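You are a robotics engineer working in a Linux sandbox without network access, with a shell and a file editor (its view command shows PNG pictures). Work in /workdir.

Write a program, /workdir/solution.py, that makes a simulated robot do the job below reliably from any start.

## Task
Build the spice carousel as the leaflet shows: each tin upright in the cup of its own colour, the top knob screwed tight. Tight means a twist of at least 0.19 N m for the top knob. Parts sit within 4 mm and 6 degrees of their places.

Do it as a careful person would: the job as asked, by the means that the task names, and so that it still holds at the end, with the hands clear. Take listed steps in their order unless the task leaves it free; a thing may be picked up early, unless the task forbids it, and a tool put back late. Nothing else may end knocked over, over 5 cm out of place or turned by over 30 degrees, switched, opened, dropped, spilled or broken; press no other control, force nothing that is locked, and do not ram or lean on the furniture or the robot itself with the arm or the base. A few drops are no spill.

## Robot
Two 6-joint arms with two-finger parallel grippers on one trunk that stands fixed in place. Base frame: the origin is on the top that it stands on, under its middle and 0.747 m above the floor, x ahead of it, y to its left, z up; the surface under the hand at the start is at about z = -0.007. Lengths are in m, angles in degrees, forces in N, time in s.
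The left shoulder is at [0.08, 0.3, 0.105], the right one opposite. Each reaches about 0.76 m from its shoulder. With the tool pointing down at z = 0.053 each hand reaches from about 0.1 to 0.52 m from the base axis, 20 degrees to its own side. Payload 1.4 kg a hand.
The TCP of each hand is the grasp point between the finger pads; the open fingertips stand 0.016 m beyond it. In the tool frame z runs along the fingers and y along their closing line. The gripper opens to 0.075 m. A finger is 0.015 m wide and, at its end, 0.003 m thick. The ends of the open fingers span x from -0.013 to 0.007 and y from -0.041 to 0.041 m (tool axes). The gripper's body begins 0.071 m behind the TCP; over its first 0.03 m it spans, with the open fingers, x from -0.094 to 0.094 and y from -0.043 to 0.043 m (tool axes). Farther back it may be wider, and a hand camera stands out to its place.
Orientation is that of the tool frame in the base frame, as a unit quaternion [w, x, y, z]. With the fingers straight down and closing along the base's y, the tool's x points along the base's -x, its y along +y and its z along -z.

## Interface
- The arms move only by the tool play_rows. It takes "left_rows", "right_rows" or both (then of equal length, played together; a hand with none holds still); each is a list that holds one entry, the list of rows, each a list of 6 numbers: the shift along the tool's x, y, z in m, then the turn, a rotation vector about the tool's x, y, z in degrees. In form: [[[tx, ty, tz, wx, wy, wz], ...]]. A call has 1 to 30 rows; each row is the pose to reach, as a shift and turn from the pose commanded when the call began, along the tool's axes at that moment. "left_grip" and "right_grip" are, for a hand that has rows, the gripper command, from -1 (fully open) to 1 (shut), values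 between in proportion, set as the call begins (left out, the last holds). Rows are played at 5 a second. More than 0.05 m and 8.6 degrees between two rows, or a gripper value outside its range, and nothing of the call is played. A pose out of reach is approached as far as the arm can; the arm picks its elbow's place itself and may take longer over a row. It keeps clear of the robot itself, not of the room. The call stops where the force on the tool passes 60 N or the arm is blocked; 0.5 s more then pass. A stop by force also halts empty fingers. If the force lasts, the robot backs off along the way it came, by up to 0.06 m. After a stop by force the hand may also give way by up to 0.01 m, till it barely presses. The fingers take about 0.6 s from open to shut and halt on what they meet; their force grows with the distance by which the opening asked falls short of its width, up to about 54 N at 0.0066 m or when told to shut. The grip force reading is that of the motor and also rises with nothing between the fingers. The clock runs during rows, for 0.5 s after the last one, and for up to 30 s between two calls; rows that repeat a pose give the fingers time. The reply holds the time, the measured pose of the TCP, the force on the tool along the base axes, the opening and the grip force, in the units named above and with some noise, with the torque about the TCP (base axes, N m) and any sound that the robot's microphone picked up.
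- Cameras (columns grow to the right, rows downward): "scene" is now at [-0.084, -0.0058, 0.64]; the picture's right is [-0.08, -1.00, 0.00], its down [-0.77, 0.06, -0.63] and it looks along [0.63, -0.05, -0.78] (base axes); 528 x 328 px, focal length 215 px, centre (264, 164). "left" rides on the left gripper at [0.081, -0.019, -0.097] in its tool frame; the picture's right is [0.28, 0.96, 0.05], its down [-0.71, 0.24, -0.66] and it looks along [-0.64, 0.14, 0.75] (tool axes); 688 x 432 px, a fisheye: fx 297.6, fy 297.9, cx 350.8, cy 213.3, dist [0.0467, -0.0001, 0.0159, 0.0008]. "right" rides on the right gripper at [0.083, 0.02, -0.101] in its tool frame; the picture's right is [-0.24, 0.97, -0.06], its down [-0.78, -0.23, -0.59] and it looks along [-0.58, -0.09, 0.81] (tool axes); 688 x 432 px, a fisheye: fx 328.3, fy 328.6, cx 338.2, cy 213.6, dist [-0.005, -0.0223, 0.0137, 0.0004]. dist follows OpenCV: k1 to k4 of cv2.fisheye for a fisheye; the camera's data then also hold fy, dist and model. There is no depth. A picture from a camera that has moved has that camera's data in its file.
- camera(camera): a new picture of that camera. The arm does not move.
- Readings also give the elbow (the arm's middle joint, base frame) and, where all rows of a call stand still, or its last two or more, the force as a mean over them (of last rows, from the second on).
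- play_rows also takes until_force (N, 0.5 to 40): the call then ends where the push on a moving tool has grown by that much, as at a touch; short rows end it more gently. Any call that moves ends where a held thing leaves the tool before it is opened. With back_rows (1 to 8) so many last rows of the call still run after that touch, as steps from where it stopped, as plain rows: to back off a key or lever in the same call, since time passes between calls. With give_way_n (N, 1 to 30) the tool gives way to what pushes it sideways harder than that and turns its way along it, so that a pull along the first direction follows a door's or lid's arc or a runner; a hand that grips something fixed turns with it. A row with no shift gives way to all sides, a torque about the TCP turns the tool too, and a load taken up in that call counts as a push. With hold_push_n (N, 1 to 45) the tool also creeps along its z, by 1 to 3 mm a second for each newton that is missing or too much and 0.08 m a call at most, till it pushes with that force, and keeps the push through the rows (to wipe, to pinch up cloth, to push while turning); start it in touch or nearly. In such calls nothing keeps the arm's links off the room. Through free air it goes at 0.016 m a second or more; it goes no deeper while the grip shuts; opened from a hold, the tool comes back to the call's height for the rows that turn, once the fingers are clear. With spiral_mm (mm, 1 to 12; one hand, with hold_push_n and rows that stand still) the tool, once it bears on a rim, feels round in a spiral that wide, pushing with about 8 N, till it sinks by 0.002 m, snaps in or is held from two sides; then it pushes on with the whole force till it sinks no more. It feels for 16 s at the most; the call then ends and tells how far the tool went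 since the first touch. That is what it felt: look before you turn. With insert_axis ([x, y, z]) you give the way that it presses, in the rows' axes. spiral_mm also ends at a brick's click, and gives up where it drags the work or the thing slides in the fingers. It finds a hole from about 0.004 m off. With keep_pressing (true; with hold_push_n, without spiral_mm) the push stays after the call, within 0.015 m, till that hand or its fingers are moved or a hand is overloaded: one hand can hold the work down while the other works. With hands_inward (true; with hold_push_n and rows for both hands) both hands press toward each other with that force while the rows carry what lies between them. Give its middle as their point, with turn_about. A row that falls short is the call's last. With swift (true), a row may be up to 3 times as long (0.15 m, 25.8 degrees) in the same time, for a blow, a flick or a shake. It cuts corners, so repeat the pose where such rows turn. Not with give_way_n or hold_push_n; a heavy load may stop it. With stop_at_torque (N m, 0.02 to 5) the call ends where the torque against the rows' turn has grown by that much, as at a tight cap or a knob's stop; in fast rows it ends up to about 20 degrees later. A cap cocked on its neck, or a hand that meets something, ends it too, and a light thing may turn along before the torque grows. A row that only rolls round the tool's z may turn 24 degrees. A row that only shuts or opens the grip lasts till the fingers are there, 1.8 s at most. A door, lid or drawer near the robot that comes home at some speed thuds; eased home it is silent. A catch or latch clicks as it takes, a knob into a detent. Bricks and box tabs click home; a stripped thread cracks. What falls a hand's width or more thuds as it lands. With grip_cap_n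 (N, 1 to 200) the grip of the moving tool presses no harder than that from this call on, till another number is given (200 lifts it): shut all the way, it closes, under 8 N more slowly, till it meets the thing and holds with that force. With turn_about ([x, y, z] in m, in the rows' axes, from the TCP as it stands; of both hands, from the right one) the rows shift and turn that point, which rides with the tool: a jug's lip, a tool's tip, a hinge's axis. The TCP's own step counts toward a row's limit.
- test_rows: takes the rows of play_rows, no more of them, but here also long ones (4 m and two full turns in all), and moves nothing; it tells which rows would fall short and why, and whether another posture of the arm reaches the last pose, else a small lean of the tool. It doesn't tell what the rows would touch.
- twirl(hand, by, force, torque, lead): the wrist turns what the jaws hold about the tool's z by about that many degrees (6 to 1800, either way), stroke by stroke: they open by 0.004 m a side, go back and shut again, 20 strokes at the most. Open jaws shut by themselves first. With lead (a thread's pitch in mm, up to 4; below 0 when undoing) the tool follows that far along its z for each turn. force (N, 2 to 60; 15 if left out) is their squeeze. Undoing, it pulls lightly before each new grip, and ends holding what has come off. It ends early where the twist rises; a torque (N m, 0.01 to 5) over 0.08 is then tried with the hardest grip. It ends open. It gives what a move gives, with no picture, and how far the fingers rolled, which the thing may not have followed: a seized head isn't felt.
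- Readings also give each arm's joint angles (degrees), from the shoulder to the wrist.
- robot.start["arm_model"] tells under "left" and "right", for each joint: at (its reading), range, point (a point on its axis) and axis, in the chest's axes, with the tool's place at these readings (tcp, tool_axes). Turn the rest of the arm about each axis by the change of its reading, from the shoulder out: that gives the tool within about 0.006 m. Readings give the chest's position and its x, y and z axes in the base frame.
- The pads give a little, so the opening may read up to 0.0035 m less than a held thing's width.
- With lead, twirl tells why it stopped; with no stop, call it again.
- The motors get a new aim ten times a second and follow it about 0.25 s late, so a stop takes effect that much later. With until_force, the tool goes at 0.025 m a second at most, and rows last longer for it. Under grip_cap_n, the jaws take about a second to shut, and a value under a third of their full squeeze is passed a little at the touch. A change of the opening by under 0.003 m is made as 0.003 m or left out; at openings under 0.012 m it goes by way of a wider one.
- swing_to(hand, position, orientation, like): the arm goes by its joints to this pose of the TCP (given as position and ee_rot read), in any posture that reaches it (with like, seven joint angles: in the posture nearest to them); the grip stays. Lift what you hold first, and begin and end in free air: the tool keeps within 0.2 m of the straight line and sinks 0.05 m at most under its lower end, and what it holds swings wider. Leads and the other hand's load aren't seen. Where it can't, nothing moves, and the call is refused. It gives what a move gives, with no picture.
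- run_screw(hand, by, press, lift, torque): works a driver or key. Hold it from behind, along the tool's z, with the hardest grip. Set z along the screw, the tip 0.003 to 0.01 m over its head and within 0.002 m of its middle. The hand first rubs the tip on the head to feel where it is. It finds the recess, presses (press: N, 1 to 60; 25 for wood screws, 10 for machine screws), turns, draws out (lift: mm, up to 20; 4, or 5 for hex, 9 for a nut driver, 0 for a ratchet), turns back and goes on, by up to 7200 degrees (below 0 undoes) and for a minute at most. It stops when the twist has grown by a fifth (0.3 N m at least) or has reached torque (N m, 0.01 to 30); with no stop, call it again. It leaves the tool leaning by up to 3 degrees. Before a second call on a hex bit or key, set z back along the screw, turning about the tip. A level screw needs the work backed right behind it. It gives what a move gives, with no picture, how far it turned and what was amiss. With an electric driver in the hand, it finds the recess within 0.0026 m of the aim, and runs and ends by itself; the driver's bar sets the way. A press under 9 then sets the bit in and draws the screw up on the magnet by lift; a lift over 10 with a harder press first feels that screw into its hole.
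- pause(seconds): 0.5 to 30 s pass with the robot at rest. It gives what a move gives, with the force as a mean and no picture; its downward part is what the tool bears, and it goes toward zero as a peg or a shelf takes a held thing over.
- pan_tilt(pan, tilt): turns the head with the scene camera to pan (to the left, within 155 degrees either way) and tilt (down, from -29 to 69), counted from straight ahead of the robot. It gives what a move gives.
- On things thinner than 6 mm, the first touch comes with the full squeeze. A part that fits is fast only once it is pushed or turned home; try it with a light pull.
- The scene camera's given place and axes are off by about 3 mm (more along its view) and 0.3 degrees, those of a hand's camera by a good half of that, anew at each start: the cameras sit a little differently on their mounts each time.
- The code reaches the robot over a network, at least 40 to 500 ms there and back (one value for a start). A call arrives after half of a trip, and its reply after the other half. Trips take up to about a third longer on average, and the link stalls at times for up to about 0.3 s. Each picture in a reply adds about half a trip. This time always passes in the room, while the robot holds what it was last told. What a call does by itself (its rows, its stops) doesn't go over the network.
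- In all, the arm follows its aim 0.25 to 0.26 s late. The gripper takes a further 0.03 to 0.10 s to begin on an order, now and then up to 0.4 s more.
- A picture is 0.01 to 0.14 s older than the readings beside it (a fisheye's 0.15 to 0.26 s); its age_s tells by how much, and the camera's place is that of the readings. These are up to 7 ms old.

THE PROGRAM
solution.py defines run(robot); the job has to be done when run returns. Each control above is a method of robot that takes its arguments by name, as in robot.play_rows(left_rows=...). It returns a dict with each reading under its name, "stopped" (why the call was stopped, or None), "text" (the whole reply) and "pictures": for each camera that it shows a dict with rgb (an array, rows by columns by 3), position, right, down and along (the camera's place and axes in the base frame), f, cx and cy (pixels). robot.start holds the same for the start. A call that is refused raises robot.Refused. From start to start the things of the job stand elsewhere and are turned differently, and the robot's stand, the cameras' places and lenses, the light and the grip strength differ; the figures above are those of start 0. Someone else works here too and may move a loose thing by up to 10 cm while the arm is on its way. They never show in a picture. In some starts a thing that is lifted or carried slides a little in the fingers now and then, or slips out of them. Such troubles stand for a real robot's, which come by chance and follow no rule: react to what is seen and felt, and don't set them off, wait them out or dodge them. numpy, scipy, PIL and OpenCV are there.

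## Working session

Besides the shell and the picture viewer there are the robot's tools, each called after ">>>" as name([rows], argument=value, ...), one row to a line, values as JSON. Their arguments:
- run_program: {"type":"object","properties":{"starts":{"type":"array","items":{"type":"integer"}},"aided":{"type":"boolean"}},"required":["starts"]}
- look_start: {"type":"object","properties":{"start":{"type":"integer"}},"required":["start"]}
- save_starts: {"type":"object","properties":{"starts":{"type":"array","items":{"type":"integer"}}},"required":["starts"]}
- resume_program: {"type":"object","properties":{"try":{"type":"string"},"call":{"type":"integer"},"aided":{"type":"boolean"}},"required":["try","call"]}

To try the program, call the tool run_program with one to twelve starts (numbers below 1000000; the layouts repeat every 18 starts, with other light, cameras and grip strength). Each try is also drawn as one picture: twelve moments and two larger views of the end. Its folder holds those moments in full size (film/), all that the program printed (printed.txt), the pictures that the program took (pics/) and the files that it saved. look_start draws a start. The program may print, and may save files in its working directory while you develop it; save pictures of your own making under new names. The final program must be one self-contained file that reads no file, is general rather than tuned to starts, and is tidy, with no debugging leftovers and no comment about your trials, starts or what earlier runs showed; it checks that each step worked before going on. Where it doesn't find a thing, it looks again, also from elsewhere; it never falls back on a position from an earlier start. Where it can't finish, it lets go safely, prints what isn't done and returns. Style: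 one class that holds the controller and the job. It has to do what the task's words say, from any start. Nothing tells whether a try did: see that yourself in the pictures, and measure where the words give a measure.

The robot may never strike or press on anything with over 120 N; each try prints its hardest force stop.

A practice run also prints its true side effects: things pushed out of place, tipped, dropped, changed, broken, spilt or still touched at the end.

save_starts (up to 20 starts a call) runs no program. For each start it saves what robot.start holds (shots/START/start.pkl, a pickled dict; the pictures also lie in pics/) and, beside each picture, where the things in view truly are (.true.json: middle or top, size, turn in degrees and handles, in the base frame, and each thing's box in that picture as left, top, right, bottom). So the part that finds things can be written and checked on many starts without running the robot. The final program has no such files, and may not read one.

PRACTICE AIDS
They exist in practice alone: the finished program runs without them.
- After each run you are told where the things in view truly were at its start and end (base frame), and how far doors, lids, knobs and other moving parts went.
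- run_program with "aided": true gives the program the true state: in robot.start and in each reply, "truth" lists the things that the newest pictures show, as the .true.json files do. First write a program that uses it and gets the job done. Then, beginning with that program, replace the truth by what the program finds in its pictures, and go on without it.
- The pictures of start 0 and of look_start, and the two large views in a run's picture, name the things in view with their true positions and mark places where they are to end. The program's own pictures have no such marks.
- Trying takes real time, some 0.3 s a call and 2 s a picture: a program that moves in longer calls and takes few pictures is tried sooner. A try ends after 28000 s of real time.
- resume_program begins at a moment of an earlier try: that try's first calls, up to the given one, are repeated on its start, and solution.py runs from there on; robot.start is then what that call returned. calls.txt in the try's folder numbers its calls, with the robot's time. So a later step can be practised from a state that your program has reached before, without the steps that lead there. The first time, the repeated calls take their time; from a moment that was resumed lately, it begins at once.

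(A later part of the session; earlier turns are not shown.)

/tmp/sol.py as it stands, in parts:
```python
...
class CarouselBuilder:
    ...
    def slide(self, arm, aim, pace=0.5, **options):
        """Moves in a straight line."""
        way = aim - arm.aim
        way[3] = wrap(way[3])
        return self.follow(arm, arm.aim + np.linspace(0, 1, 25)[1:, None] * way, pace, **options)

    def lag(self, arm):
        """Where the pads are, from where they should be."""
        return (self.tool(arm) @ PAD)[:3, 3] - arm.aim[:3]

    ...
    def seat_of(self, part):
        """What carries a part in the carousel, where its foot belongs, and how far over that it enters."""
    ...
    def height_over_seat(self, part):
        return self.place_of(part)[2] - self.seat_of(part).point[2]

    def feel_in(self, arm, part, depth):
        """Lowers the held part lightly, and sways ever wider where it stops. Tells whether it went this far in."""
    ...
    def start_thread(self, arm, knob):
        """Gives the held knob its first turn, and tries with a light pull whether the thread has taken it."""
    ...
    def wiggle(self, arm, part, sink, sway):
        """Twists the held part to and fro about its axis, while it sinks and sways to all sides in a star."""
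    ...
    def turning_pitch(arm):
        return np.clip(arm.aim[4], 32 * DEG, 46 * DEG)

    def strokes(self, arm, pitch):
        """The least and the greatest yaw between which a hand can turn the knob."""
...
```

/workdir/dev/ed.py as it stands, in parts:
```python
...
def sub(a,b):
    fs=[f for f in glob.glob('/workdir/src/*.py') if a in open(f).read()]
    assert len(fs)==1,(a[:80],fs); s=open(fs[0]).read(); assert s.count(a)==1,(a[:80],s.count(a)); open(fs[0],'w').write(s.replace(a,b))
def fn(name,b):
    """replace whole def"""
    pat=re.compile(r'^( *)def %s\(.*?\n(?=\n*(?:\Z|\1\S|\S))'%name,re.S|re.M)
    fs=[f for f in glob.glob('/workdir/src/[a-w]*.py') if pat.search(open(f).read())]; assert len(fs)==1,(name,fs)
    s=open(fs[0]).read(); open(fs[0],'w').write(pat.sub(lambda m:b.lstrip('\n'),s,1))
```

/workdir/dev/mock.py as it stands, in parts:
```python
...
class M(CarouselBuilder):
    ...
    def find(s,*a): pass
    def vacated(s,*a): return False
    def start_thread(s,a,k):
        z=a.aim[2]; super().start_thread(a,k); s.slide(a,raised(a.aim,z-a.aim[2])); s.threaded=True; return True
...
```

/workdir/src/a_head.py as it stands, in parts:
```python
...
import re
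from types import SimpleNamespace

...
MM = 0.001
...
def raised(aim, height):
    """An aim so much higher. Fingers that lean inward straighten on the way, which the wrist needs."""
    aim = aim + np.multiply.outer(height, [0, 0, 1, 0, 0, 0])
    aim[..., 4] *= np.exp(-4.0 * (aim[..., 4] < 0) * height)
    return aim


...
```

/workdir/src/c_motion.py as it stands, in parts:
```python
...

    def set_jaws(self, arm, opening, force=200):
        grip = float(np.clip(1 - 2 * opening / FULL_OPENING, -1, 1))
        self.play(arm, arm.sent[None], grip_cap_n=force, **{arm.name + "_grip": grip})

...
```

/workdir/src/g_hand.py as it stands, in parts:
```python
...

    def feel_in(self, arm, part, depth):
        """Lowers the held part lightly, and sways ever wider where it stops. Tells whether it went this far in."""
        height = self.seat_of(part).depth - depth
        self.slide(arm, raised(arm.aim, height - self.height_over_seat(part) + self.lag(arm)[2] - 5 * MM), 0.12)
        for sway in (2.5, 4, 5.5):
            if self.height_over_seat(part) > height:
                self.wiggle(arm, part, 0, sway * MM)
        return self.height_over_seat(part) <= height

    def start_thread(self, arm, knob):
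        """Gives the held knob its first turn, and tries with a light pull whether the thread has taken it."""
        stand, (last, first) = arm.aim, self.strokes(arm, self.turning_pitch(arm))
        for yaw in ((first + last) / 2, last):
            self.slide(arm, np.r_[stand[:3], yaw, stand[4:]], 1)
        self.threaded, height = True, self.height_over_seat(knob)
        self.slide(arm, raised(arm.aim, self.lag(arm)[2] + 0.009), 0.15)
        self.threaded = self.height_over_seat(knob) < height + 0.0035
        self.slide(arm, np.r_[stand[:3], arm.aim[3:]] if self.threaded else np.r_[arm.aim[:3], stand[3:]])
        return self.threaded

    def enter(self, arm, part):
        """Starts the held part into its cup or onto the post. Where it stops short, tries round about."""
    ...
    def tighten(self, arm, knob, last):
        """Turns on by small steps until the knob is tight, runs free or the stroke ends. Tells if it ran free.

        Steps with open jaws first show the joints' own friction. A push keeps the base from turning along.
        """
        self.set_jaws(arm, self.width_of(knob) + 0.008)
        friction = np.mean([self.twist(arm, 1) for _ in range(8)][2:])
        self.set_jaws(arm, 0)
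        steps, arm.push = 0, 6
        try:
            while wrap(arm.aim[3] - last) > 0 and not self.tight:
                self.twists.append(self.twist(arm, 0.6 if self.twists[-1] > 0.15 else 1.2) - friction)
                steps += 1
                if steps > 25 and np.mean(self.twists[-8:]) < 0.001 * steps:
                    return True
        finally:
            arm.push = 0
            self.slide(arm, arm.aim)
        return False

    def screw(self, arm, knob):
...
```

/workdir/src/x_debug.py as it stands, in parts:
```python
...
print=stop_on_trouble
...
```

```bash
cd /workdir && sed -n 383,592p runs/058_start194/out.txt | grep -v wiggle | cut -c1-110 | awk 'NR<40 || NR>135'
```

```text
 754 1307   spot knob 0.80 #172  
 760 1316   held w (-0.6) lag (-0.4 2.4 -7.5)
 760 1316 STEP knob size 1.023 cpu 60
 760 1316  insert left knob (276 156 218)(-30 38 0)
 764 1322   spot knob 0.68 #175  (-1 -0 21)(-0 40 1)
 764 1322   together left base True 0.44
 767 1326   creep 3 lag (-0.2 0.2 -0.0) 
 767 1326    h (16.2) depth (-4.0) lag (-0.2 0.2 -0.0) F [0.5, 0.2, 1.0]
 768 1328    h (12.8) depth (-0.5) lag (0.1 -0.4 7.5) F [0.2, 0.1, 1.8]
 769 1333    h (13.2) depth (-0.9) lag (3.4 -2.5 7.9) F [0.0, -0.8, 2.7]
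 770 1339    h (13.2) depth (-0.9) lag (4.5 -2.9 7.9) F [-0.1, 1.3, 2.4]
 771 1344    h (12.9) depth (-0.6) lag (3.7 -1.2 7.6) F [0.3, 0.8, 2.1]
 773 1346   spot knob 0.76 #176  (-1 -0 21)(-0 42 2)
 773 1346   together left base True 0.36
 775 1349   creep 2 lag (-0.1 -0.0 0.7) 
 775 1349    h (17.0) depth (-4.7) lag (-0.1 -0.0 0.7) F [0.3, -0.6, 0.4]
 776 1350    h (12.5) depth (-0.3) lag (-0.1 -0.4 7.2) F [-0.4, 0.4, 2.9]
 777 1356    h (12.9) depth (-0.6) lag (3.0 -2.5 7.6) F [0.6, 0.6, 1.9]
 778 1362    h (12.9) depth (-0.6) lag (3.6 -1.6 7.6) F [-0.1, 1.2, 2.3]
 779 1368    h (13.1) depth (-0.8) lag (3.8 -2.6 7.8) F [0.4, -0.1, 2.5]
 781 1369   spot knob 0.69 #177  (-1 -0 21)(-0 42 2)
 781 1369   together left base True 0.39
 784 1373   creep 3 lag (-0.1 -0.6 0.1) 
 784 1373    h (16.4) depth (-4.1) lag (-0.1 -0.6 0.1) F [-0.3, 0.0, -0.5]
 785 1375    h (7.3) depth (4.9) lag (1.5 -1.7 2.1) F [-0.5, -0.4, 1.2]
 785 1375   pull
 787 1379    h (7.2) depth (5.1) lag (1.8 -0.3 1.9) F [-0.7, 0.1, 2.1]
 788 1380    h (14.4) depth (-2.2) lag (1.1 0.4 -1.7) F [-1.3, -0.5, -2.0]
 789 1385   caught False
 791 1386   spot knob 0.68 #178  (-1 -0 21)(-0 41 2)
 791 1386   together left base True 0.37
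 794 1391   creep 3 lag (0.3 0.2 -0.3) 
 794 1391    h (16.0) depth (-3.7) lag (0.3 0.2 -0.3) F [-0.4, 0.7, 1.4]
 795 1392    h (12.6) depth (-0.3) lag (-0.4 0.0 7.3) F [-0.7, 0.1, 2.8]
 796 1398    h (12.9) depth (-0.7) lag (2.7 -3.6 7.6) F [0.5, 0.4, 1.3]
 797 1404    h (13.1) depth (-0.8) lag (3.7 -2.7 7.7) F [0.6, 1.3, 1.6]
 798 1409    h (12.8) depth (-0.6) lag (3.4 -1.8 7.5) F [-0.3, 1.1, 2.1]
 800 1411   spot knob 0.76 #179  (-1 -0 22)(-0 42 1)
 800 1411   together left base True 0.41
 916 1702    h (12.2) depth (0.1) lag (4.0 -2.3 6.8) F [0.7, 0.5, 0.2]
 918 1703   spot knob 0.73 #191  (-2 -0 22)(-0 44 2)
 918 1703   together left base True 0.38
 922 1708   creep 4 lag (-0.0 -0.4 0.2) 
 922 1708    h (16.5) depth (-4.2) lag (-0.0 -0.4 0.2) F [-0.1, 0.4, -0.8]
 923 1710    h (11.9) depth (0.3) lag (0.4 -0.4 6.6) F [-1.0, 0.5, 2.2]
 924 1716    h (12.1) depth (0.1) lag (3.2 -1.4 6.8) F [0.6, 0.1, 1.0]
 925 1722    h (12.3) depth (0.0) lag (3.5 -1.8 6.9) F [-0.5, 1.2, -1.0]
 926 1727    h (12.0) depth (0.2) lag (1.0 -0.4 6.7) F [-1.5, 1.4, 0.4]
Trying again: the knob does not go in
 927 1729 STEP knob size 1.022 cpu 68
 927 1729  insert left knob (274 157 219)(-30 44 2)
 931 1731   spot knob 0.78 #193  (-1 -0 22)(-0 43 1)
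 931 1731   together left base True 0.36
 934 1735   creep 3 lag (-0.2 -0.5 0.0) 
 934 1735    h (16.3) depth (-4.0) lag (-0.2 -0.5 0.0) F [0.4, -0.6, 0.3]
 935 1737    h (6.7) depth (5.6) lag (1.9 -0.2 1.4) F [-0.2, -0.4, 1.2]
 935 1737   pull
 937 1741    h (6.6) depth (5.6) lag (1.0 -1.0 1.3) F [-0.9, 1.3, 1.7]
 938 1742    h (7.0) depth (5.2) lag (1.2 -0.7 -8.6) F [-0.5, -1.6, -5.3]
 939 1743   caught True
 941 1745    h (6.3) depth (6.0) lag (1.4 -1.1 3.0) F [-0.1, 0.0, 1.2]
!! STOP stopped in row 10 (left hand): the torque grew by the amount asked; the commanded pose is now the meas
-0.01 0.03 0.03 0.03 0.02 0.0 0.01 0.05 0.1 0.15 0.26 0.11 0.17 0.2 0.15 0.24 0.25 0.18 0.23 0.2 0.18 0.11 0.3
1083 2016  review knob
1083 2016  inspect left (275 156 198)
1087 2019   base  size 1.022
1087 2019   spot knob 0.78 #213  off(0.3 0.6 0.9)0.6
1087 2019  inspect left (275 157 198)
1091 2024   base  size 1.022
1091 2024   spot knob 0.45 #215  off(0.3 0.6 1.0)0.3
```

```bash
cd /workdir && sed -n '/def look(/,/^    def [a-z_]*(self, view, part)/p' src/e_find.py | head -70; grep -n "knob" src/a_head.py src/a_shapes.py
```

```text
    def look(self, arm):
        """Takes a picture with a hand's camera and measures all that it shows."""
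        view = self.picture(arm)
        for part in self.known():
            if part.done and part.name in CUPS:
                self.doubt(part, spread(0.1, 0, 0.2, 0.7))
        if arm.aligned:
            self.measure(view, self.known())
        elif sum(self.edges_of(view, part)[2] > 0.6 for part in self.known()) > 3:
            arm.aligned = self.measure(view, self.known(), together=True)
        for part in self.known():
            if not part.sure and self.seen(view, part) and not self.ambiguous(part):
                first, now = part.found_from - self.place_of(part), view.pose[:3, 3] - self.place_of(part)
                part.sure = norm(now) < 0.5 and first @ now < np.cos(20 * DEG) * norm(first) * norm(now)
        return view
src/a_head.py:183:    "collar": (173, 149, 64), "knob": (80, 57, 33)}
src/a_head.py:211:    "knob": [((0, 0), [(11.8, 0), (11.8, 18)]),
src/a_head.py:214:TALL = {"tin": [90], "spacer": [90], "knob": [97, 69]}  # the kinds that can lie on their side, and their tilts then
src/a_head.py:216:STACK = {"ball race": 18, "large turntable": 30, "spacer": 66, "small turntable": 122, "collar": 178, "knob": 192.5}
src/a_head.py:219:         "spacer", "small turntable", "cumin", "pepper", "sumac", "ginger", "collar", "knob")
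src/a_head.py:224:    "collar": (12.5, 24, 40, (34, 40, 29)), "knob": (21.5, 35, 50, (38, 44, 33)),
```

```bash
cd /workdir && for d in runs/05[4-8]_*; do [ -f $d/out.txt ] || continue; awk -v d=${d##*/} '/spot knob/{s=$0; sub(/.*spot knob/,"",s)} /creep/{c=$0; sub(/.*\) /,"",c)} /  pull/{getline; p=$0; sub(/.*depth/,"",p)} /  caught/{print d, $4, p, "|", s, c}' $d/out.txt; done | cut -c1-230 | awk '!/058_start308/ || (++n%3==1)'
```

```text
054_start148 True  (4.0) lag (-0.5 -1.3 5.0) F [-0.7, 1.3, -0.3] (304 114 206)t0 (304 114 96)t0 |  0.63 #152 E(-1.2 -0.2 -0.4)t0 (-0 -0 24)(0 40 1) TRUE(1.0 1.0)t0
054_start163 True  (4.0) lag (1.9 -0.7 4.9) F [1.8, 1.5, 4.4] (284 168 218)t0 (284 168 97)t0 |  0.74 #154 E(1.2 2.3 1.9)t0 (-2 -0 25)(0 45 1) TRUE(-1.0 1.0)t2
054_start164 True  (5.7) lag (-2.4 -1.4 3.0) F [-1.1, 1.5, 1.4] (319 164 212)t0 (319 164 96)t0 |  0.63 #151 E(-0.9 -0.2 2.1)t0 (-1 -1 25)(-0 45 3) TRUE(-1.0 2.0)t2
054_start178 True  (5.2) lag (1.2 -1.4 3.5) F [1.8, 0.0, 0.2] (310 178 197)t0 (310 178 88)t0 |  0.67 #158 E(0.0 1.2 3.3)t1 (-0 -0 24)(-0 43 1) TRUE(-1.0 1.0)t1
054_start180 False  (-6.5) lag (-0.1 0.3 -1.5) F [-1.3, 0.2, -1.5] (378 201 219)t1 (379 201 95)t0 |  0.80 #149 E(-2.6 -4.8 -0.6)t1 (-1 -1 26)(-0 46 1) TRUE(-1.0 1.0)t2
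054_start180 False  (-8.8) lag (-1.4 0.0 -1.4) F [-0.7, 0.5, -1.0] (382 200 218)t1 (379 201 95)t0 |  0.83 #150 E(-2.4 -5.0 0.1)t1 (-1 -1 27)(0 47 2) TRUE(1.0 -1.0)t1
054_start180 True  (2.6) lag (1.2 -1.8 6.2) F [-0.8, -0.2, 1.2] (379 201 211)t0 (379 201 95)t0 |  0.60 #161 E(-1.1 -4.5 -0.2)t0 (-1 -0 24)(-0 47 -0) TRUE(0.0 -1.0)t4
054_start187 True  (6.0) lag (-0.3 0.0 3.1) F [-0.8, 1.1, 2.5] (234 164 230)t0 (234 164 108)t0 |  0.53 #131 E(6.8 1.4 -0.6)t0 (-1 0 25)(-0 39 -0) TRUE(1.0 1.0)t1
054_start188 True  (4.7) lag (-0.6 -0.3 4.5) F [-0.9, -0.1, 2.7] (321 224 220)t0 (321 224 104)t0 |  0.55 #154 E(3.6 0.4 -0.5)t0 (1 0 23)(0 38 -1) TRUE(2.0 0.0)t1
054_start189 False  (-7.9) lag (0.8 0.2 -1.6) F [-0.4, -0.4, -1.6] (262 209 239)t1 (262 209 107)t0 |  0.53 #122 E(3.5 3.1 0.4)t0 (-0 -0 24)(0 39 1) TRUE(-1.0 0.0)t1
054_start189 False  (-10.6) lag (1.7 -0.1 1.3) F [-0.5, -0.3, -2.0] (265 207 241)t1 (262 209 107)t0 |  0.56 #123 E(2.8 3.1 0.8)t1 (-0 -0 24)(-0 39 1) TRUE(2.0 -1.0)t1
054_start189 True  (4.0) lag (1.7 -1.5 5.1) F [-1.0, 1.3, 4.3] (262 209 227)t0 (262 209 107)t0 |  0.52 #125 E(3.7 2.8 0.6)t0 (-0 -0 24)(-0 41 1) TRUE(-3.0 1.0)t1
054_start190 True  (4.9) lag (-0.5 1.2 4.2) F [-1.0, -1.0, 1.9] (170 17 213)t0 (170 17 96)t0 |  0.59 #164 E(-1.0 3.2 1.6)t0 (-2 0 24)(0 38 -1) TRUE(0.0 0.0)t0
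054_start191 True  (3.8) lag (-0.9 -0.5 5.4) F [-0.6, 1.4, 5.2] (272 117 205)t0 (272 117 92)t0 |  0.72 #137 E(-1.2 -5.9 4.8)t0 (-0 -0 25)(-0 39 1) TRUE(-1.0 0.0)t0
054_start192 True  (3.8) lag (-0.8 -1.0 5.1) F [0.0, -0.2, 2.5] (291 127 218)t0 (291 127 101)t0 |  0.79 #137 E(0.1 -1.8 -0.8)t0 (0 -0 25)(-0 39 1) TRUE(0.0 1.0)t0
056_start186 True  (4.3) lag (0.7 1.4 2.7) F [-2.1, 1.9, 2.5] (288 184 213)t0 (288 184 99)t0 |  0.72 #50 E(-4.8 -2.1 0.2)t1 (-2 -0 22)(0 34 -0) TRUE(1.0 0.0)t0
057_start186 True  (3.8) lag (-0.4 0.5 3.2) F [-0.2, 1.3, 3.0] (288 184 213)t0 (288 184 99)t0 |  0.60 #57 E(-3.8 -3.3 0.8)t1 (-1 -0 20)(0 32 1) TRUE(0.0 0.0)t3
058_start193 True  (5.7) lag (0.7 -1.4 1.3) F [0.5, 2.4, 2.1] |  0.66 #122  (-1 -0 21)(0 45 1) 
058_start194 False  (5.1) lag (1.8 -0.3 1.9) F [-0.7, 0.1, 2.1] |  0.69 #177  (-1 -0 21)(-0 42 2) 
058_start194 False  (4.8) lag (0.7 -0.8 2.2) F [0.1, -1.0, -0.2] |  0.77 #180  (-2 -0 22)(0 42 1) 
058_start194 False  (4.5) lag (4.2 -1.8 2.5) F [-0.1, 1.0, 1.8] |  0.80 #183  (-1 -0 22)(0 42 2) 
058_start194 True  (5.6) lag (1.0 -1.0 1.3) F [-0.9, 1.3, 1.7] |  0.78 #193  (-1 -0 22)(-0 43 1) 
058_start195 True  (4.7) lag (0.1 -0.2 2.3) F [-2.8, 1.9, 4.2] |  0.79 #132  (-0 -0 20)(0 38 -0) 
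058_start196 True  (6.1) lag (-4.3 -0.8 0.9) F [-0.4, 0.1, 0.4] |  0.54 #118  (-0 -0 23)(-0 39 1) 
058_start197 True  (3.5) lag (-0.0 -1.1 3.5) F [0.7, 2.0, 4.3] |  0.60 #130  (-1 -0 21)(0 37 1) 
058_start198 True  (3.9) lag (-1.9 -2.7 3.1) F [-3.5, -1.0, -2.5] |  0.68 #153  (-2 -0 23)(0 44 0) 
058_start199 True  (5.1) lag (-1.2 -1.1 1.9) F [-0.9, 1.5, 1.2] |  0.66 #150  (-2 -0 22)(-0 34 1) 
058_start308 False  (3.8) lag (2.4 1.3 3.2) F [-0.6, 0.4, -0.3] |  0.69 #157  (-3 -0 19)(-0 39 0) 
058_start308 False  (4.4) lag (2.6 -0.6 2.6) F [-0.8, -0.3, 1.9] |  0.72 #162  (-2 -0 19)(-0 42 2) 
058_start308 False  (3.7) lag (4.8 -2.7 3.2) F [-0.5, -1.3, -1.4] |  0.79 #169  (-2 -0 19)(-0 42 2) 
058_start308 False  (4.6) lag (2.4 -2.7 2.3) F [0.1, -1.7, -1.1] |  0.70 #173  (-2 -0 20)(-0 41 2) 
058_start308 False  (4.3) lag (5.0 0.1 2.7) F [0.5, -1.0, 0.1] |  0.69 #177  (-2 -0 19)(0 41 3) 
058_start308 False  (4.2) lag (4.5 -0.7 2.8) F [0.0, -1.7, -0.7] |  0.72 #180  (-2 -0 19)(-0 41 4) 
058_start308 False  (4.6) lag (0.0 -0.3 2.4) F [-1.1, 0.3, 1.3] |  0.69 #184  (-2 -0 20)(0 41 4) 
058_start308 False  (4.1) lag (6.0 -2.3 2.9) F [0.7, -1.6, -0.8] |  0.76 #187  (-1 -0 20)(0 41 5) 
058_start308 False  (3.8) lag (6.4 1.2 3.2) F [-1.8, -0.6, -1.7] |  0.51 #195  (-1 -1 20)(-0 41 6) 
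058_start308 False  (3.2) lag (7.5 1.3 3.8) F [0.6, 0.3, 0.1] |  0.67 #201  (-0 -1 20)(-0 40 6) 
058_start308 True  (6.0) lag (-0.7 -2.9 1.0) F [0.2, 1.1, -0.9] |  0.51 #221  (-2 -0 22)(-0 33 1) 
058_start309 True  (4.8) lag (0.6 0.1 2.2) F [0.5, 0.6, -1.2] |  0.71 #131  (0 0 21)(0 38 -1) 
058_start310 True  (4.3) lag (-1.1 -6.1 2.7) F [1.1, -0.7, 0.2] |  0.71 #143  (-0 -0 19)(0 38 0) 
058_start311 True  (5.2) lag (0.6 -3.2 1.8) F [1.3, -1.5, -1.9] |  0.68 #148  (0 -0 20)(0 38 -0) 
058_start312 True  (4.2) lag (-2.2 -3.4 2.8) F [0.4, -0.8, 3.1] |  0.69 #189  (-1 -0 21)(-0 38 1) 
```

```bash
cd /workdir && cat > /tmp/wig.py <<'E'
import re,glob,sys,collections
import numpy as np
C=collections.defaultdict(collections.Counter); L=collections.defaultdict(list)
for pat in sys.argv[1:]:
  for f in sorted(glob.glob('runs/%s_*/out.txt'%pat)):
    part=None; cur=None
    def fin():
        global cur
        if cur and cur['d']:
            thr=2 if cur['p']=='knob' else 4.5
            k=next((i for i,d in enumerate(cur['d'][1:5]) if d>=thr-0.05),None)
            C[cur['p']][k]+=1
            if k is None and len(cur['l'])>4: L[cur['p']].append(np.mean(cur['l'][2:5],0))
        cur=None
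    for l in open(f):
        m=re.search(r' insert (\w+) (.*?) \(.*\)\((-?\d+)',l)
        if m: fin(); part=m[2] if m[2] in('knob','collar','spacer','ball race','large turntable','small turntable') else 'tin'; yaw=np.radians(int(m[3]))
        elif 'STEP' in l: fin(); part=None
        elif part and '  creep' in l: fin(); cur=dict(p=part,d=[],l=[])
        elif cur is not None:
            m=re.search(r'depth \((.*?)\) lag \((.*?)\)',l)
            if m:
                x,y,z=map(float,m[2].split()); cur['d'].append(float(m[1])); cur['l'].append((x*np.cos(yaw)+y*np.sin(yaw),-x*np.sin(yaw)+y*np.cos(yaw),z))
    fin()
for p in C: print(p,sorted(C[p].items(),key=lambda k:9 if k[0] is None else k[0]),np.round(np.mean(L[p],0),1) if L[p] else '',np.round(np.std(L[p],0),1) if L[p] else '')
E
python /tmp/wig.py 058; echo; python /tmp/wig.py 054 052 051 050 049 048
```

```text
ball race [(0, 10), (1, 3)]  
large turntable [(0, 11), (1, 1)]  
tin [(0, 114), (1, 7), (None, 2)] [6.7 7.1 9.4] [0.9 0.1 0.3]
spacer [(0, 12), (1, 1), (None, 4)] [ 3.8  0.2 10.6] [1.1 0.6 0.4]
small turntable [(0, 9), (1, 4)]  
collar [(0, 12)]  
knob [(0, 10), (1, 24), (2, 4), (3, 2), (None, 40)] [3.5 0.2 7.1] [0.6 0.8 0.6]

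ball race [(0, 43), (1, 3), (None, 6)] [ 3.1  0.7 10.7] [0.6 0.5 0.2]
large turntable [(0, 43), (1, 3)]  
tin [(0, 440), (1, 12), (3, 2), (None, 3)] [6.  7.5 8. ] [1.3 2.  0.4]
spacer [(0, 40), (1, 6), (None, 6)] [ 3.8  0.1 10.7] [0.9 0.9 0.8]
small turntable [(0, 42), (1, 3)]  
collar [(0, 42), (1, 2), (3, 1)]  
knob [(0, 29), (1, 22), (2, 1), (3, 2), (None, 21)] [3.1 0.2 7.6] [2.1 0.6 0.9]
```

```bash
cd /workdir && rm -rf /tmp/src_058 && cp -r src /tmp/src_058 && head -20 src/a_head.py && cat dev/ed.py && cd dev && python - <<'E'
from ed import *
fn('feel_in','''    def feel_in(self, arm, part, depth):
        """Lowers the held part lightly, and sways ever wider where it stops. Tells whether it went this far in."""
        middle, height = arm.aim[:2], self.seat_of(part).depth - depth
        self.slide(arm, raised(arm.aim, height - self.height_over_seat(part) + self.lag(arm)[2] - 5 * MM), 0.12)
        for sway in (2.5, 4, 5.5):
            if self.height_over_seat(part) > height:
                # A soft arm that bears on something also gives way to the side.
                arm.aim = np.r_[middle - np.clip(self.lag(arm)[:2], -4 * MM, 4 * MM) * (sway > 3), arm.aim[2:]]
                self.wiggle(arm, part, 0, sway * MM)
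        arm.aim = np.r_[middle, arm.aim[2:]]
        return self.height_over_seat(part) <= height
''')
fn('start_thread','''    def start_thread(self, arm, knob):
        """Gives the held knob its first turn, and tries with a light pull whether the thread has taken it."""
        stand, (last, first) = arm.aim, self.strokes(arm, self.turning_pitch(arm))
        with self.pushing(arm, 3):
            for yaw in ((first + last) / 2, last):
                self.slide(arm, np.r_[stand[:3], yaw, stand[4:]], 1)
        self.threaded, height = True, self.height_over_seat(knob)
        self.slide(arm, raised(arm.aim, self.lag(arm)[2] + 0.009), 0.15)
        self.threaded = self.height_over_seat(knob) < height + 0.0035
        self.slide(arm, np.r_[stand[:3], arm.aim[3:]] if self.threaded else np.r_[arm.aim[:3], stand[3:]])
        return self.threaded
''')
sub('''        steps, arm.push = 0, 6
        try:
''','''        steps = 0
        with self.pushing(arm, 6):
''')
sub('''        finally:
            arm.push = 0
            self.slide(arm, arm.aim)
        return False
''','''        return False
''')
sub('''    def set_jaws(''','''    @contextmanager
    def pushing(self, arm, force):
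        """Lets the pads bear down with a force during some moves."""
        arm.push = force
        try:
            yield
        finally:
            arm.push = 0
            self.slide(arm, arm.aim)

    def set_jaws(''')
sub('from types import','from contextlib import contextmanager\nfrom types import')
E
cd .. && diff -r /tmp/src_058 src; ls runs/058_start308/st07* runs/058_start194/st07*; TR=2 sh mk.sh '' /workdir/runs/058_start308/st0723.pkl
```

```text
"""Builds the spice carousel.

One Kalman filter holds the places of all parts, their common size and the errors of arms and
cameras. Every picture updates it by fitting the parts' outlines. All poses are 4 x 4 matrices in
the robot's base axes with z = 0 on the table. An "aim" is a pose of a hand, given as
(x, y, z, yaw, pitch, bank) of the point between its pads; pitch leans the fingers outward.
"""
import re
from types import SimpleNamespace

import cv2
import numpy as np
from numpy.linalg import inv, norm
from scipy import ndimage
from scipy.linalg import block_diag
from scipy.optimize import linear_sum_assignment
from scipy.spatial.transform import Rotation

MM = 0.001
DEG = np.pi / 180
import re,glob
def sub(a,b):
    fs=[f for f in glob.glob('/workdir/src/*.py') if a in open(f).read()]
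    assert len(fs)==1,(a[:80],fs); s=open(fs[0]).read(); assert s.count(a)==1,(a[:80],s.count(a)); open(fs[0],'w').write(s.replace(a,b))
def fn(name,b):
    """replace whole def"""
    pat=re.compile(r'^( *)def %s\(.*?\n(?=\n*(?:\Z|\1\S|\S))'%name,re.S|re.M)
    fs=[f for f in glob.glob('/workdir/src/[a-w]*.py') if pat.search(open(f).read())]; assert len(fs)==1,(name,fs)
    s=open(fs[0]).read(); open(fs[0],'w').write(pat.sub(lambda m:b.lstrip('\n'),s,1))
diff -r /tmp/src_058/a_head.py src/a_head.py
8a9
> from contextlib import contextmanager
diff -r /tmp/src_058/c_motion.py src/c_motion.py
121a122,131
>     @contextmanager
>     def pushing(self, arm, force):
>         """Lets the pads bear down with a force during some moves."""
>         arm.push = force
>         try:
>             yield
>         finally:
>             arm.push = 0
>             self.slide(arm, arm.aim)
> 
diff -r /tmp/src_058/g_hand.py src/g_hand.py
170c170
<         height = self.seat_of(part).depth - depth
---
>         middle, height = arm.aim[:2], self.seat_of(part).depth - depth
173a174,175
>                 # A soft arm that bears on something also gives way to the side.
>                 arm.aim = np.r_[middle - np.clip(self.lag(arm)[:2], -4 * MM, 4 * MM) * (sway > 3), arm.aim[2:]]
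174a177
>         arm.aim = np.r_[middle, arm.aim[2:]]
180,181c183,185
<         for yaw in ((first + last) / 2, last):
<             self.slide(arm, np.r_[stand[:3], yaw, stand[4:]], 1)
---
>         with self.pushing(arm, 3):
>             for yaw in ((first + last) / 2, last):
>                 self.slide(arm, np.r_[stand[:3], yaw, stand[4:]], 1)
420,421c424,425
<         steps, arm.push = 0, 6
<         try:
---
>         steps = 0
>         with self.pushing(arm, 6):
427,429d430
<         finally:
<             arm.push = 0
<             self.slide(arm, arm.aim)
runs/058_start194/st0702.pkl
runs/058_start194/st0717.pkl
runs/058_start194/st0728.pkl
runs/058_start194/st0749.pkl
runs/058_start194/st0760.pkl
runs/058_start308/st0707.pkl
runs/058_start308/st0723.pkl
```

>>> resume_program(try="058_start308", call=723, aided=true)

```text
start 308: the program ran to its end; ended at 2017 s after 315 calls; force stops 0; side effects: none; picture: runs/059_start308/film.png
truly, at the start (base frame, m): carousel base middle [0.326, 0.165, 0.096], turned -75.0 degrees; ball race middle [0.139, 0.358, -0.001], turned 84.0 degrees; paprika tin middle [0.389, -0.085, 0.02], turned 47.0 degrees; turmeric tin middle [0.396, 0.051, 0.02], turned 82.0 degrees; oregano tin middle [0.313, 0.002, 0.02], turned 18.0 degrees; cinnamon tin middle [0.306, -0.358, 0.02], turned -129.0 degrees; poppy tin middle [0.222, -0.049, 0.02], turned -39.0 degrees; garlic tin middle [0.555, -0.15, 0.02], turned 161.0 degrees; large turntable middle [0.303, 0.607, 0.011], turned -172.0 degrees; cumin tin middle [0.111, 0.01, 0.02], turned -36.0 degrees; sumac tin middle [0.25, -0.117, 0.02], turned 59.0 degrees; pepper tin middle [0.11, -0.151, 0.02], turned 19.0 degrees; ginger tin middle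 [0.474, -0.262, 0.02], turned -118.0 degrees; small turntable middle [0.405, 0.362, 0.021], turned -77.0 degrees; spacer column middle [0.457, -0.192, 0.021], turned -61.0 degrees; brass collar middle [0.464, -0.07, -0.001], turned -91.0 degrees
truly, at the end (base frame, m): paprika tin middle [0.268, 0.212, 0.057], turned 134.0 degrees; turmeric tin middle [0.257, 0.138, 0.057], turned 70.0 degrees; oregano tin middle [0.317, 0.091, 0.057], turned 57.0 degrees; large turntable middle [0.327, 0.166, 0.041], turned 112.0 degrees; cumin tin middle [0.343, 0.116, 0.15], turned 23.0 degrees; sumac tin middle [0.376, 0.182, 0.15], turned 148.0 degrees; pepper tin middle [0.31, 0.215, 0.15], turned 58.0 degrees; ginger tin middle [0.278, 0.15, 0.15], turned -99.0 degrees; small turntable middle [0.327, 0.166, 0.144], turned -117.0 degrees; brass collar middle [0.328, 0.166, 0.179], turned -83.0 degrees; top knob middle [0.328, 0.166, 0.205], turned 48.0 degrees
```

```bash
cd /workdir; cut -c1-200 runs/059_start308/out.txt | grep -v -E "together|wiggle" | head -130
```

```text
   0    0 STEP knob size 1.005 cpu 1
   0    0  insert left knob (330 164 213)(-30 38 -0)
   4 1363   spot knob 0.72 #2 E(4.1 -2.7 -0.4)t0 (-3 -0 19)(0 39 1)
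   7 1367   creep 3 lag (-0.2 0.4 0.1) TRUE(-2.0 3.0)t2
   7 1367    h (16.2) depth (-4.1) lag (-0.2 0.4 0.1) F [1.2, -0.1, 0.0] (326 168 222)t2 (328 165 96)t0
   8 1368    h (11.4) depth (0.7) lag (0.1 0.2 6.3) F [-1.0, 0.6, 0.0] (326 167 217)t3 (328 165 96)t0
   9 1374    h (8.0) depth (4.0) lag (0.9 -1.4 3.0) F [-0.6, 0.5, 1.1] (327 166 213)t5 (328 165 96)t0
   9 1374   pull
  12 1379    h (7.7) depth (4.4) lag (2.3 0.6 2.6) F [0.0, 0.8, -0.3] (327 166 213)t5 (328 165 96)t0
  13 1381    h (15.0) depth (-3.0) lag (-0.1 0.8 -1.6) F [0.5, -0.1, -1.2] (325 166 220)t4 (328 165 96)t0
  14 1385   caught False
  16 1387   spot knob 0.66 #3 E(4.0 -3.2 -0.1)t5 (-3 -0 19)(-0 40 1)
  19 1391   creep 3 lag (-0.2 0.1 0.3) TRUE(-1.0 0.0)t4
  19 1391    h (16.3) depth (-4.3) lag (-0.2 0.1 0.3) F [0.2, 0.1, 1.0] (327 165 222)t4 (328 165 96)t0
  20 1393    h (10.9) depth (1.2) lag (-0.7 0.0 5.8) F [0.0, 0.4, 2.8] (327 165 217)t5 (328 165 96)t0
  21 1398    h (7.9) depth (4.1) lag (-0.4 0.3 2.9) F [-0.8, 0.1, 2.3] (327 166 213)t5 (328 165 96)t0
  21 1398   pull
  24 1404    h (7.7) depth (4.4) lag (1.1 1.5 2.6) F [-0.7, 0.9, 0.8] (327 166 213)t5 (328 165 96)t0
  25 1405    h (15.5) depth (-3.4) lag (0.6 0.8 -1.2) F [0.7, 0.1, -0.1] (327 165 221)t4 (328 165 96)t0
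  26 1409   caught False
  28 1411   spot knob 0.70 #4 E(3.6 -2.8 -0.1)t5 (-2 -0 19)(-0 41 1)
  31 1415   creep 3 lag (-0.2 0.2 0.5) TRUE(-5.0 2.0)t5
  31 1415    h (16.6) depth (-4.5) lag (-0.2 0.2 0.5) F [0.4, -0.4, 0.6] (323 167 222)t5 (328 165 96)t0
  32 1417    h (10.6) depth (1.4) lag (1.2 -0.8 5.5) F [1.5, -0.1, 1.6] (324 166 217)t6 (328 165 96)t0
  33 1422    h (8.1) depth (4.0) lag (2.9 -1.9 3.0) F [1.3, -0.5, -0.7] (327 166 214)t7 (328 165 96)t0
  33 1422   pull
  36 1428    h (7.8) depth (4.3) lag (5.1 0.0 2.7) F [1.9, 0.8, 1.3] (327 166 213)t6 (328 165 96)t0
  37 1429    h (15.4) depth (-3.4) lag (0.5 0.6 -1.3) F [-1.6, -0.2, 0.1] (322 167 221)t5 (328 165 96)t0
  38 1434   caught False
  40 1435   spot knob 0.74 #5 E(3.3 -3.2 0.4)t5 (-2 -0 19)(0 41 0)
  43 1439   creep 3 lag (-0.5 -0.2 -0.3) TRUE(-1.0 1.0)t5
  43 1439    h (15.8) depth (-3.7) lag (-0.5 -0.2 -0.3) F [0.2, -0.3, -0.3] (327 166 221)t5 (328 165 96)t0
  44 1441    h (8.2) depth (3.8) lag (-0.2 -0.9 3.2) F [0.0, 0.0, 1.7] (327 166 214)t5 (328 165 96)t0
  44 1441   pull
  47 1446    h (8.2) depth (3.9) lag (1.4 0.4 3.1) F [0.0, -0.2, 0.5] (327 166 213)t5 (328 165 96)t0
  48 1448    h (16.6) depth (-4.5) lag (0.6 0.0 -0.6) F [-0.1, 0.2, -1.3] (327 166 222)t5 (328 165 96)t0
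  49 1452   caught False
  51 1454   spot knob 0.70 #6 E(3.1 -3.3 0.6)t5 (-2 -0 19)(-0 42 0)
  53 1456   creep 2 lag (-0.2 -0.1 0.4) TRUE(-5.0 0.0)t4
  53 1456    h (16.4) depth (-4.3) lag (-0.2 -0.1 0.4) F [0.8, 0.3, 0.4] (323 165 222)t4 (328 165 96)t0
  54 1458    h (11.3) depth (0.7) lag (0.7 -0.6 6.2) F [0.4, -0.1, 0.7] (324 164 217)t5 (328 165 96)t0
  55 1464    h (8.2) depth (3.9) lag (2.6 0.3 3.1) F [0.8, 2.1, 0.7] (327 166 214)t7 (328 165 96)t0
  55 1464   pull
  58 1469    h (7.9) depth (4.2) lag (4.7 1.8 2.8) F [0.1, 1.5, 0.4] (327 166 213)t5 (328 165 96)t0
  59 1470    h (16.9) depth (-4.8) lag (1.3 2.3 0.0) F [-0.1, -0.4, -0.8] (323 166 222)t5 (328 165 96)t0
  60 1475   caught False
  62 1476   spot knob 0.74 #7 E(3.6 -3.1 0.2)t6 (-2 -0 19)(-0 42 0)
  64 1480   creep 2 lag (0.4 -0.0 -0.1) TRUE(-2.0 3.0)t5
  64 1480    h (15.9) depth (-3.9) lag (0.4 -0.0 -0.1) F [0.5, -1.4, 0.4] (326 168 221)t5 (328 165 96)t0
  65 1481    h (10.7) depth (1.4) lag (1.7 -0.4 5.6) F [-0.1, 0.2, -0.8] (327 167 216)t6 (328 165 96)t0
  66 1487    h (7.9) depth (4.2) lag (1.8 -1.8 2.8) F [0.0, -0.6, 0.5] (327 166 214)t6 (328 165 96)t0
  66 1487   pull
  69 1492    h (8.0) depth (4.0) lag (3.5 -0.3 2.9) F [0.2, -0.4, 0.5] (328 166 213)t6 (328 165 96)t0
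  70 1494    h (17.2) depth (-5.2) lag (1.4 -0.2 0.2) F [-0.4, 0.3, -1.1] (325 167 223)t5 (328 165 96)t0
  71 1498   caught False
  73 1500   spot knob 0.74 #8 E(3.8 -3.3 -0.2)t5 (-2 -0 19)(-0 42 0)
  78 1506   creep 5 lag (-0.0 -0.2 -0.5) TRUE(-3.0 -1.0)t4
  78 1506    h (15.5) depth (-3.5) lag (-0.0 -0.2 -0.5) F [0.1, -0.1, -1.1] (325 164 221)t4 (328 165 96)t0
  79 1507    h (11.3) depth (0.8) lag (0.5 -0.7 6.2) F [0.2, -1.2, 2.6] (326 164 217)t6 (328 165 96)t0
  80 1513    h (11.7) depth (0.4) lag (2.5 -2.7 6.6) F [0.0, 0.5, 1.6] (328 162 218)t6 (328 165 96)t0
  81 1519    h (8.5) depth (3.5) lag (1.8 -1.3 3.5) F [0.4, 0.6, 0.4] (325 166 214)t8 (328 165 96)t0
  81 1519   pull
  84 1524    h (8.0) depth (4.0) lag (2.7 2.9 3.0) F [-0.7, -0.3, 1.2] (327 167 214)t7 (328 165 96)t0
  85 1526    h (16.9) depth (-4.9) lag (2.8 1.6 -0.1) F [-0.5, -1.2, -0.8] (327 166 223)t7 (328 165 96)t0
  86 1530   caught False
  88 1532   spot knob 0.72 #9 E(4.6 -2.1 0.0)t7 (-2 -0 19)(0 41 0)
  94 1538   creep 6 lag (-0.2 -0.1 0.2) TRUE(1.0 -1.0)t6
  94 1538    h (16.2) depth (-4.2) lag (-0.2 -0.1 0.2) F [-0.5, -0.6, -1.3] (329 164 222)t6 (328 165 96)t0
  95 1540    h (12.3) depth (-0.3) lag (-0.1 -0.7 7.2) F [-0.5, -0.4, 1.8] (329 164 218)t7 (328 165 96)t0
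  96 1546    h (12.6) depth (-0.5) lag (2.3 -1.0 7.4) F [0.2, 0.0, 2.2] (332 163 218)t7 (328 165 96)t0
  97 1552    h (12.4) depth (-0.3) lag (2.5 -0.7 7.2) F [-0.3, 0.7, 1.4] (330 165 218)t7 (328 165 96)t0
  98 1558    h (8.4) depth (3.7) lag (-3.1 1.0 3.3) F [0.0, 0.6, -0.2] (326 166 214)t6 (328 165 96)t0
  98 1558   pull
 101 1563    h (8.0) depth (4.1) lag (-0.6 2.5 2.9) F [-1.1, 0.6, 0.3] (327 166 213)t5 (328 165 96)t0
 102 1564    h (18.8) depth (-6.8) lag (0.6 2.0 1.8) F [-1.1, -0.4, -1.3] (329 166 224)t5 (328 165 96)t0
 103 1568   caught False
 105 1570   spot knob 0.71 #10 E(4.2 -3.0 -0.2)t6 (-2 -0 19)(0 41 0)
 109 1575   creep 4 lag (0.3 -0.1 0.6) TRUE(-8.0 3.0)t5
 109 1575    h (16.7) depth (-4.6) lag (0.3 -0.1 0.6) F [0.3, -0.3, 0.8] (320 168 222)t5 (328 165 96)t0
 110 1577    h (10.5) depth (1.5) lag (-0.5 0.2 5.4) F [0.6, 0.7, 2.6] (320 169 216)t6 (328 165 96)t0
 111 1582    h (10.8) depth (1.3) lag (2.4 -1.9 5.7) F [-0.7, 1.9, 0.4] (323 168 217)t6 (328 165 96)t0
 112 1588    h (10.8) depth (1.2) lag (2.8 -0.9 5.7) F [-0.3, -0.5, 0.9] (321 171 217)t6 (328 165 96)t0
 113 1594    h (10.5) depth (1.6) lag (-1.3 0.4 5.4) F [-0.3, 1.1, 2.2] (319 171 216)t6 (328 165 96)t0
 113 1594   pull
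 116 1599    h (10.8) depth (1.3) lag (4.6 1.1 5.7) F [0.0, 0.3, 2.5] (324 171 217)t6 (328 165 96)t0
 117 1601    h (20.1) depth (-8.1) lag (1.2 1.5 0.4) F [-0.9, 0.1, -1.5] (321 171 226)t5 (328 165 96)t0
 118 1605   caught False
 120 1606   spot knob 0.76 #11 E(4.2 -2.7 -0.2)t5 (-2 -0 19)(-0 41 0)
 123 1611   creep 3 lag (0.0 0.2 -0.3) TRUE(1.0 2.0)t5
 123 1611    h (15.8) depth (-3.7) lag (0.0 0.2 -0.3) F [0.8, 0.0, 0.5] (329 167 222)t5 (328 165 96)t0
 124 1612    h (11.4) depth (0.6) lag (0.4 -0.5 6.3) F [-0.2, 0.1, 2.5] (330 167 218)t6 (328 165 96)t0
 125 1618    h (11.9) depth (0.1) lag (3.5 -0.8 6.8) F [1.3, 0.5, 2.7] (333 167 218)t7 (328 165 96)t0
 126 1624    h (11.6) depth (0.5) lag (3.5 -1.8 6.5) F [0.0, -1.1, 2.1] (330 167 218)t6 (328 165 96)t0
 127 1630    h (11.6) depth (0.5) lag (0.4 0.6 6.5) F [0.4, 0.0, 1.5] (330 169 218)t6 (328 165 96)t0
 129 1631   spot knob 0.71 #12 E(4.4 -3.1 0.8)t5 (-2 -0 19)(0 41 0)
 134 1637   creep 5 lag (-0.2 -0.3 -0.0) TRUE(-9.0 1.0)t5
 134 1637    h (16.0) depth (-4.0) lag (-0.2 -0.3 -0.0) F [-0.8, 0.0, -0.4] (319 166 222)t5 (328 165 96)t0
 135 1639    h (11.2) depth (0.8) lag (0.5 -0.7 6.1) F [-0.3, -0.8, 1.7] (320 164 217)t5 (328 165 96)t0
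 136 1644    h (11.4) depth (0.6) lag (2.4 -2.0 6.3) F [0.0, 0.5, 2.7] (322 164 217)t6 (328 165 96)t0
 137 1650    h (11.2) depth (0.8) lag (4.2 -2.6 6.1) F [0.8, -0.3, 1.1] (322 165 217)t6 (328 165 96)t0
 138 1656    h (10.7) depth (1.4) lag (-0.4 1.8 5.6) F [0.5, 0.9, 2.8] (320 168 217)t6 (328 165 96)t0
 138 1656   pull
 141 1661    h (11.3) depth (0.7) lag (2.7 2.7 6.3) F [-0.9, 1.2, 2.0] (322 169 217)t5 (328 165 96)t0
 142 1663    h (20.6) depth (-8.6) lag (2.4 2.7 0.3) F [-0.2, 0.9, -0.8] (321 169 226)t5 (328 165 96)t0
 143 1667   caught False
 145 1669   spot knob 0.76 #13 E(4.1 -2.2 0.2)t5 (-2 -0 19)(-0 41 0)
 147 1672   creep 2 lag (-0.1 0.0 0.3) TRUE(-1.0 -2.0)t5
 147 1672    h (16.4) depth (-4.3) lag (-0.1 0.0 0.3) F [0.9, -0.1, 1.1] (327 163 222)t5 (328 165 96)t0
 148 1674    h (11.5) depth (0.5) lag (-0.1 -0.2 6.4) F [-0.7, -0.4, 3.7] (327 162 217)t6 (328 165 96)t0
 149 1680    h (12.1) depth (-0.0) lag (3.3 -2.8 6.9) F [-0.7, 0.9, 2.4] (330 160 218)t6 (328 165 96)t0
 150 1685    h (7.8) depth (4.2) lag (3.2 -0.3 2.7) F [-0.7, -0.3, 1.8] (327 166 213)t5 (328 165 96)t0
 150 1685   pull
 153 1690    h (6.8) depth (5.3) lag (1.8 2.8 1.7) F [0.5, 1.3, 1.0] (328 165 212)t0 (328 165 96)t0
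 154 1692    h (7.2) depth (4.9) lag (2.1 2.9 -8.6) F [-3.1, -0.1, -6.3] (328 165 212)t0 (328 165 96)t0
 155 1693   caught True
 157 1695    h (3.7) depth (8.4) lag (1.9 2.0 0.6) F [0.9, -0.1, 0.0] (328 165 212)t0 (328 165 96)t0
!! STOP stopped in row 10 (left hand): the torque grew by the amount asked; the commanded pose is now the measured one
-0.01 0.03 0.0 0.0 0.03 0.02 0.04 0.04 0.09 0.11 0.1 0.15 0.39 0.39 0.5  293 1974 STEP knob size 1.004 cpu 12
 293 1974  review knob
 293 1974  inspect left (330 163 194)
 297 1977   find left unknown []
 297 1977   base  size 1.004
 297 1977   spot knob 0.64 #35 E(2.8 -3.4 0.3)t0 off(0.9 0.2 -0.9)4.0
 297 1977  inspect left (330 163 192)
 301 1982   base  size 1.004
 301 1982   spot knob 0.64 #37 E(2.7 -3.1 0.3)t0 off(0.9 0.2 -0.9)3.4
 304 1992  audit ['sumac']
 304 1992 STEP sumac size 1.004 cpu 13
 304 1992  review sumac
 304 1992  inspect left (377 179 129)
```

```bash
cd /workdir && sed -n '/^def tool_pose/,/^def pixels/p' src/a_head.py | head -60; sed -n '/def room/,/def ease/p' src/f_plan.py
```

```text
def tool_pose(aim):
    return (shift(aim[..., :3]) @ turn(2, aim[..., 3]) @ turn(0, aim[..., 5])
            @ turn(1, np.pi - aim[..., 4]) @ inv(PAD))


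def aim_of(tool):
    closing = tool[:3, 1]
    yaw, bank = np.arctan2(-closing[0], closing[1]), np.arcsin(closing[2])
    ahead = (turn(0, -bank) @ turn(2, -yaw) @ tool)[:3, 2]
    return np.r_[(tool @ PAD)[:3, 3], yaw, np.arctan2(ahead[0], -ahead[2]), bank]


def holding(grip, point, yaw):
    """The aims with these yaws that hold a part upright on a point. A grip is an aim in the part's frame."""
    aims = np.tile(grip, np.shape(yaw) + (1,))
    aims[..., :3], aims[..., 3] = point + turn(2, yaw - grip[3])[..., :3, :3] @ grip[:3], yaw
    return aims


def hand_balls(opening, camera):
    """Balls (x, y, z, radius) that fill fingers, gripper body and camera, in the tool frame."""
    balls = []
    for z in (14.5, 10, 5, -1, -8, -16, -25, -35, -46, -59):
        radius = min(1.5 + 0.16 * (14.5 - z), 12)
        far = np.interp(z, (-55, -40, 16), (-94, -55, -6))
        for x in np.linspace(far + radius, 7 - radius, 5):
            balls += [(x, side * (opening / 2 / MM + radius), z, radius) for side in (-1, 1)]
    balls += [(x, y, -87, 17) for x in (-78, -56, -34, -12) for y in (-28, 0, 28)]
    balls += [(-88, y, -77, 8) for y in range(-24, 25, 12)]
    balls += [(-44, 0, z, 35) for z in (-120, -150, -180)]
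    x, y, z = camera / MM
    balls += [(x * share, y * share, -121, 9) for share in (0, 0.2, 0.4, 0.6, 0.8)]
    return np.array(balls + [(x + 9, y, z - 11, 21)]) * MM


FINGER_BALLS = slice(100)
UPPER_ARM = np.array([(0, 0, z, radius) for z, radius in (
    (0, 47), (60, 42), (90, 36), (120, 36), (160, 36), (200, 36), (264, 56))]) * MM
FOREARM = np.array([(0.04, 0, 0.04, 0.055)] + [(x, 0, 0.06, 0.04) for x in np.linspace(0.08, 0.245, 5)])
WRIST = np.array([(0.005, 0, 0, 0.052), (0.074, 0, 0.01, 0.04), (0.03, 0, 0.05, 0.04), (0.074, 0, 0.07, 0.045)])
MAST = np.array([(-0.27 * z, 0, z, 0.04) for z in np.arange(0, 0.6, 0.04)])
# What the robot keeps its hands off: the mast, and the plates under the shoulders.
BODY = np.vstack([MAST[:10], (0, 0, 0, 0.06)] + [(0.06, y, 0.025, 0.047) for y in (-0.372, -0.228, 0.228, 0.372)])
# Foot of the mast, shoulders and their plates as upright cylinders (x, y, radius, height).
STAND = [(0, 0, 0.055, 0.1)] + [
    (0.06, side * y, radius, height) for side in (-1, 1)
    for y, radius, height in ((0.23, 0.05, 0.025), (0.3, 0.044, 0.11), (0.37, 0.05, 0.025))]

# ---------------------------------------------------------------- the parts

# Colours of the parts, in a white-balanced picture where the table has the brightness GROUND.
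GROUND = 90
COLOURS = {
    "paprika": (178, 63, 47), "turmeric": (226, 189, 51), "oregano": (66, 127, 59), "cinnamon": (118, 79, 47),
    "poppy": (57, 98, 177), "garlic": (229, 227, 225), "cumin": (223, 125, 46), "sumac": (105, 75, 156),
    "pepper": (38, 40, 35), "ginger": (226, 140, 173), "base": (27, 30, 29), "ball race": (133, 134, 128),
    "large turntable": (145, 110, 45), "small turntable": (145, 110, 45), "spacer": (95, 72, 49),
    "collar": (173, 149, 64), "knob": (80, 57, 33)}
# Each turntable's cups, anticlockwise from above, and the radius they stand on.
CUPS = {"large turntable": (("paprika", "turmeric", "oregano", "cinnamon", "poppy", "garlic"), 75),
    def room(self, arm, aims, opening, solids, load=()):
        """For each aim, the least gap between the arm with its load and all else, and the joints' leeway."""
        angles = self.readings_for(arm, aims)
        leeway, gaps = self.leeway(arm, angles), np.full(len(aims), -1.0)
        reached = leeway > -3 * DEG
        if not reached.any():
            return gaps, leeway
        upper, fore, wrist, hand = self.arm_balls(arm, self.links(arm, angles[reached]), opening, load)
        balls = np.concatenate([hand, wrist, fore, upper[:, 3:]], 1)
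        out = np.hypot(balls[..., :1] - solids[:, 0], balls[..., 1:2] - solids[:, 1]) - solids[:, 2]
        up = np.maximum(balls[..., 2:3] - solids[:, 4], solids[:, 3] - balls[..., 2:3])
        gap = np.where((out > 0) & (up > 0), np.hypot(out, up), np.maximum(out, up)) - balls[..., 3:]
        straddled = norm(aims[reached, None, :2] - solids[:, :2], axis=-1) < 0.01
        gap[:, FINGER_BALLS] += straddled[:, None]
        floor = balls[..., 2] - balls[..., 3]
        floor[:, FINGER_BALLS] += 0.015
        gap = np.min([gap.min(2), floor + 0.003, self.gap_to_leaflet(balls)], 0).min(1)
        gaps[reached] = np.minimum(gap, self.own_room(arm, angles[reached], opening, load))
        return gaps, leeway

    def ease(self, arm, aims, heights, opening, solids):
```

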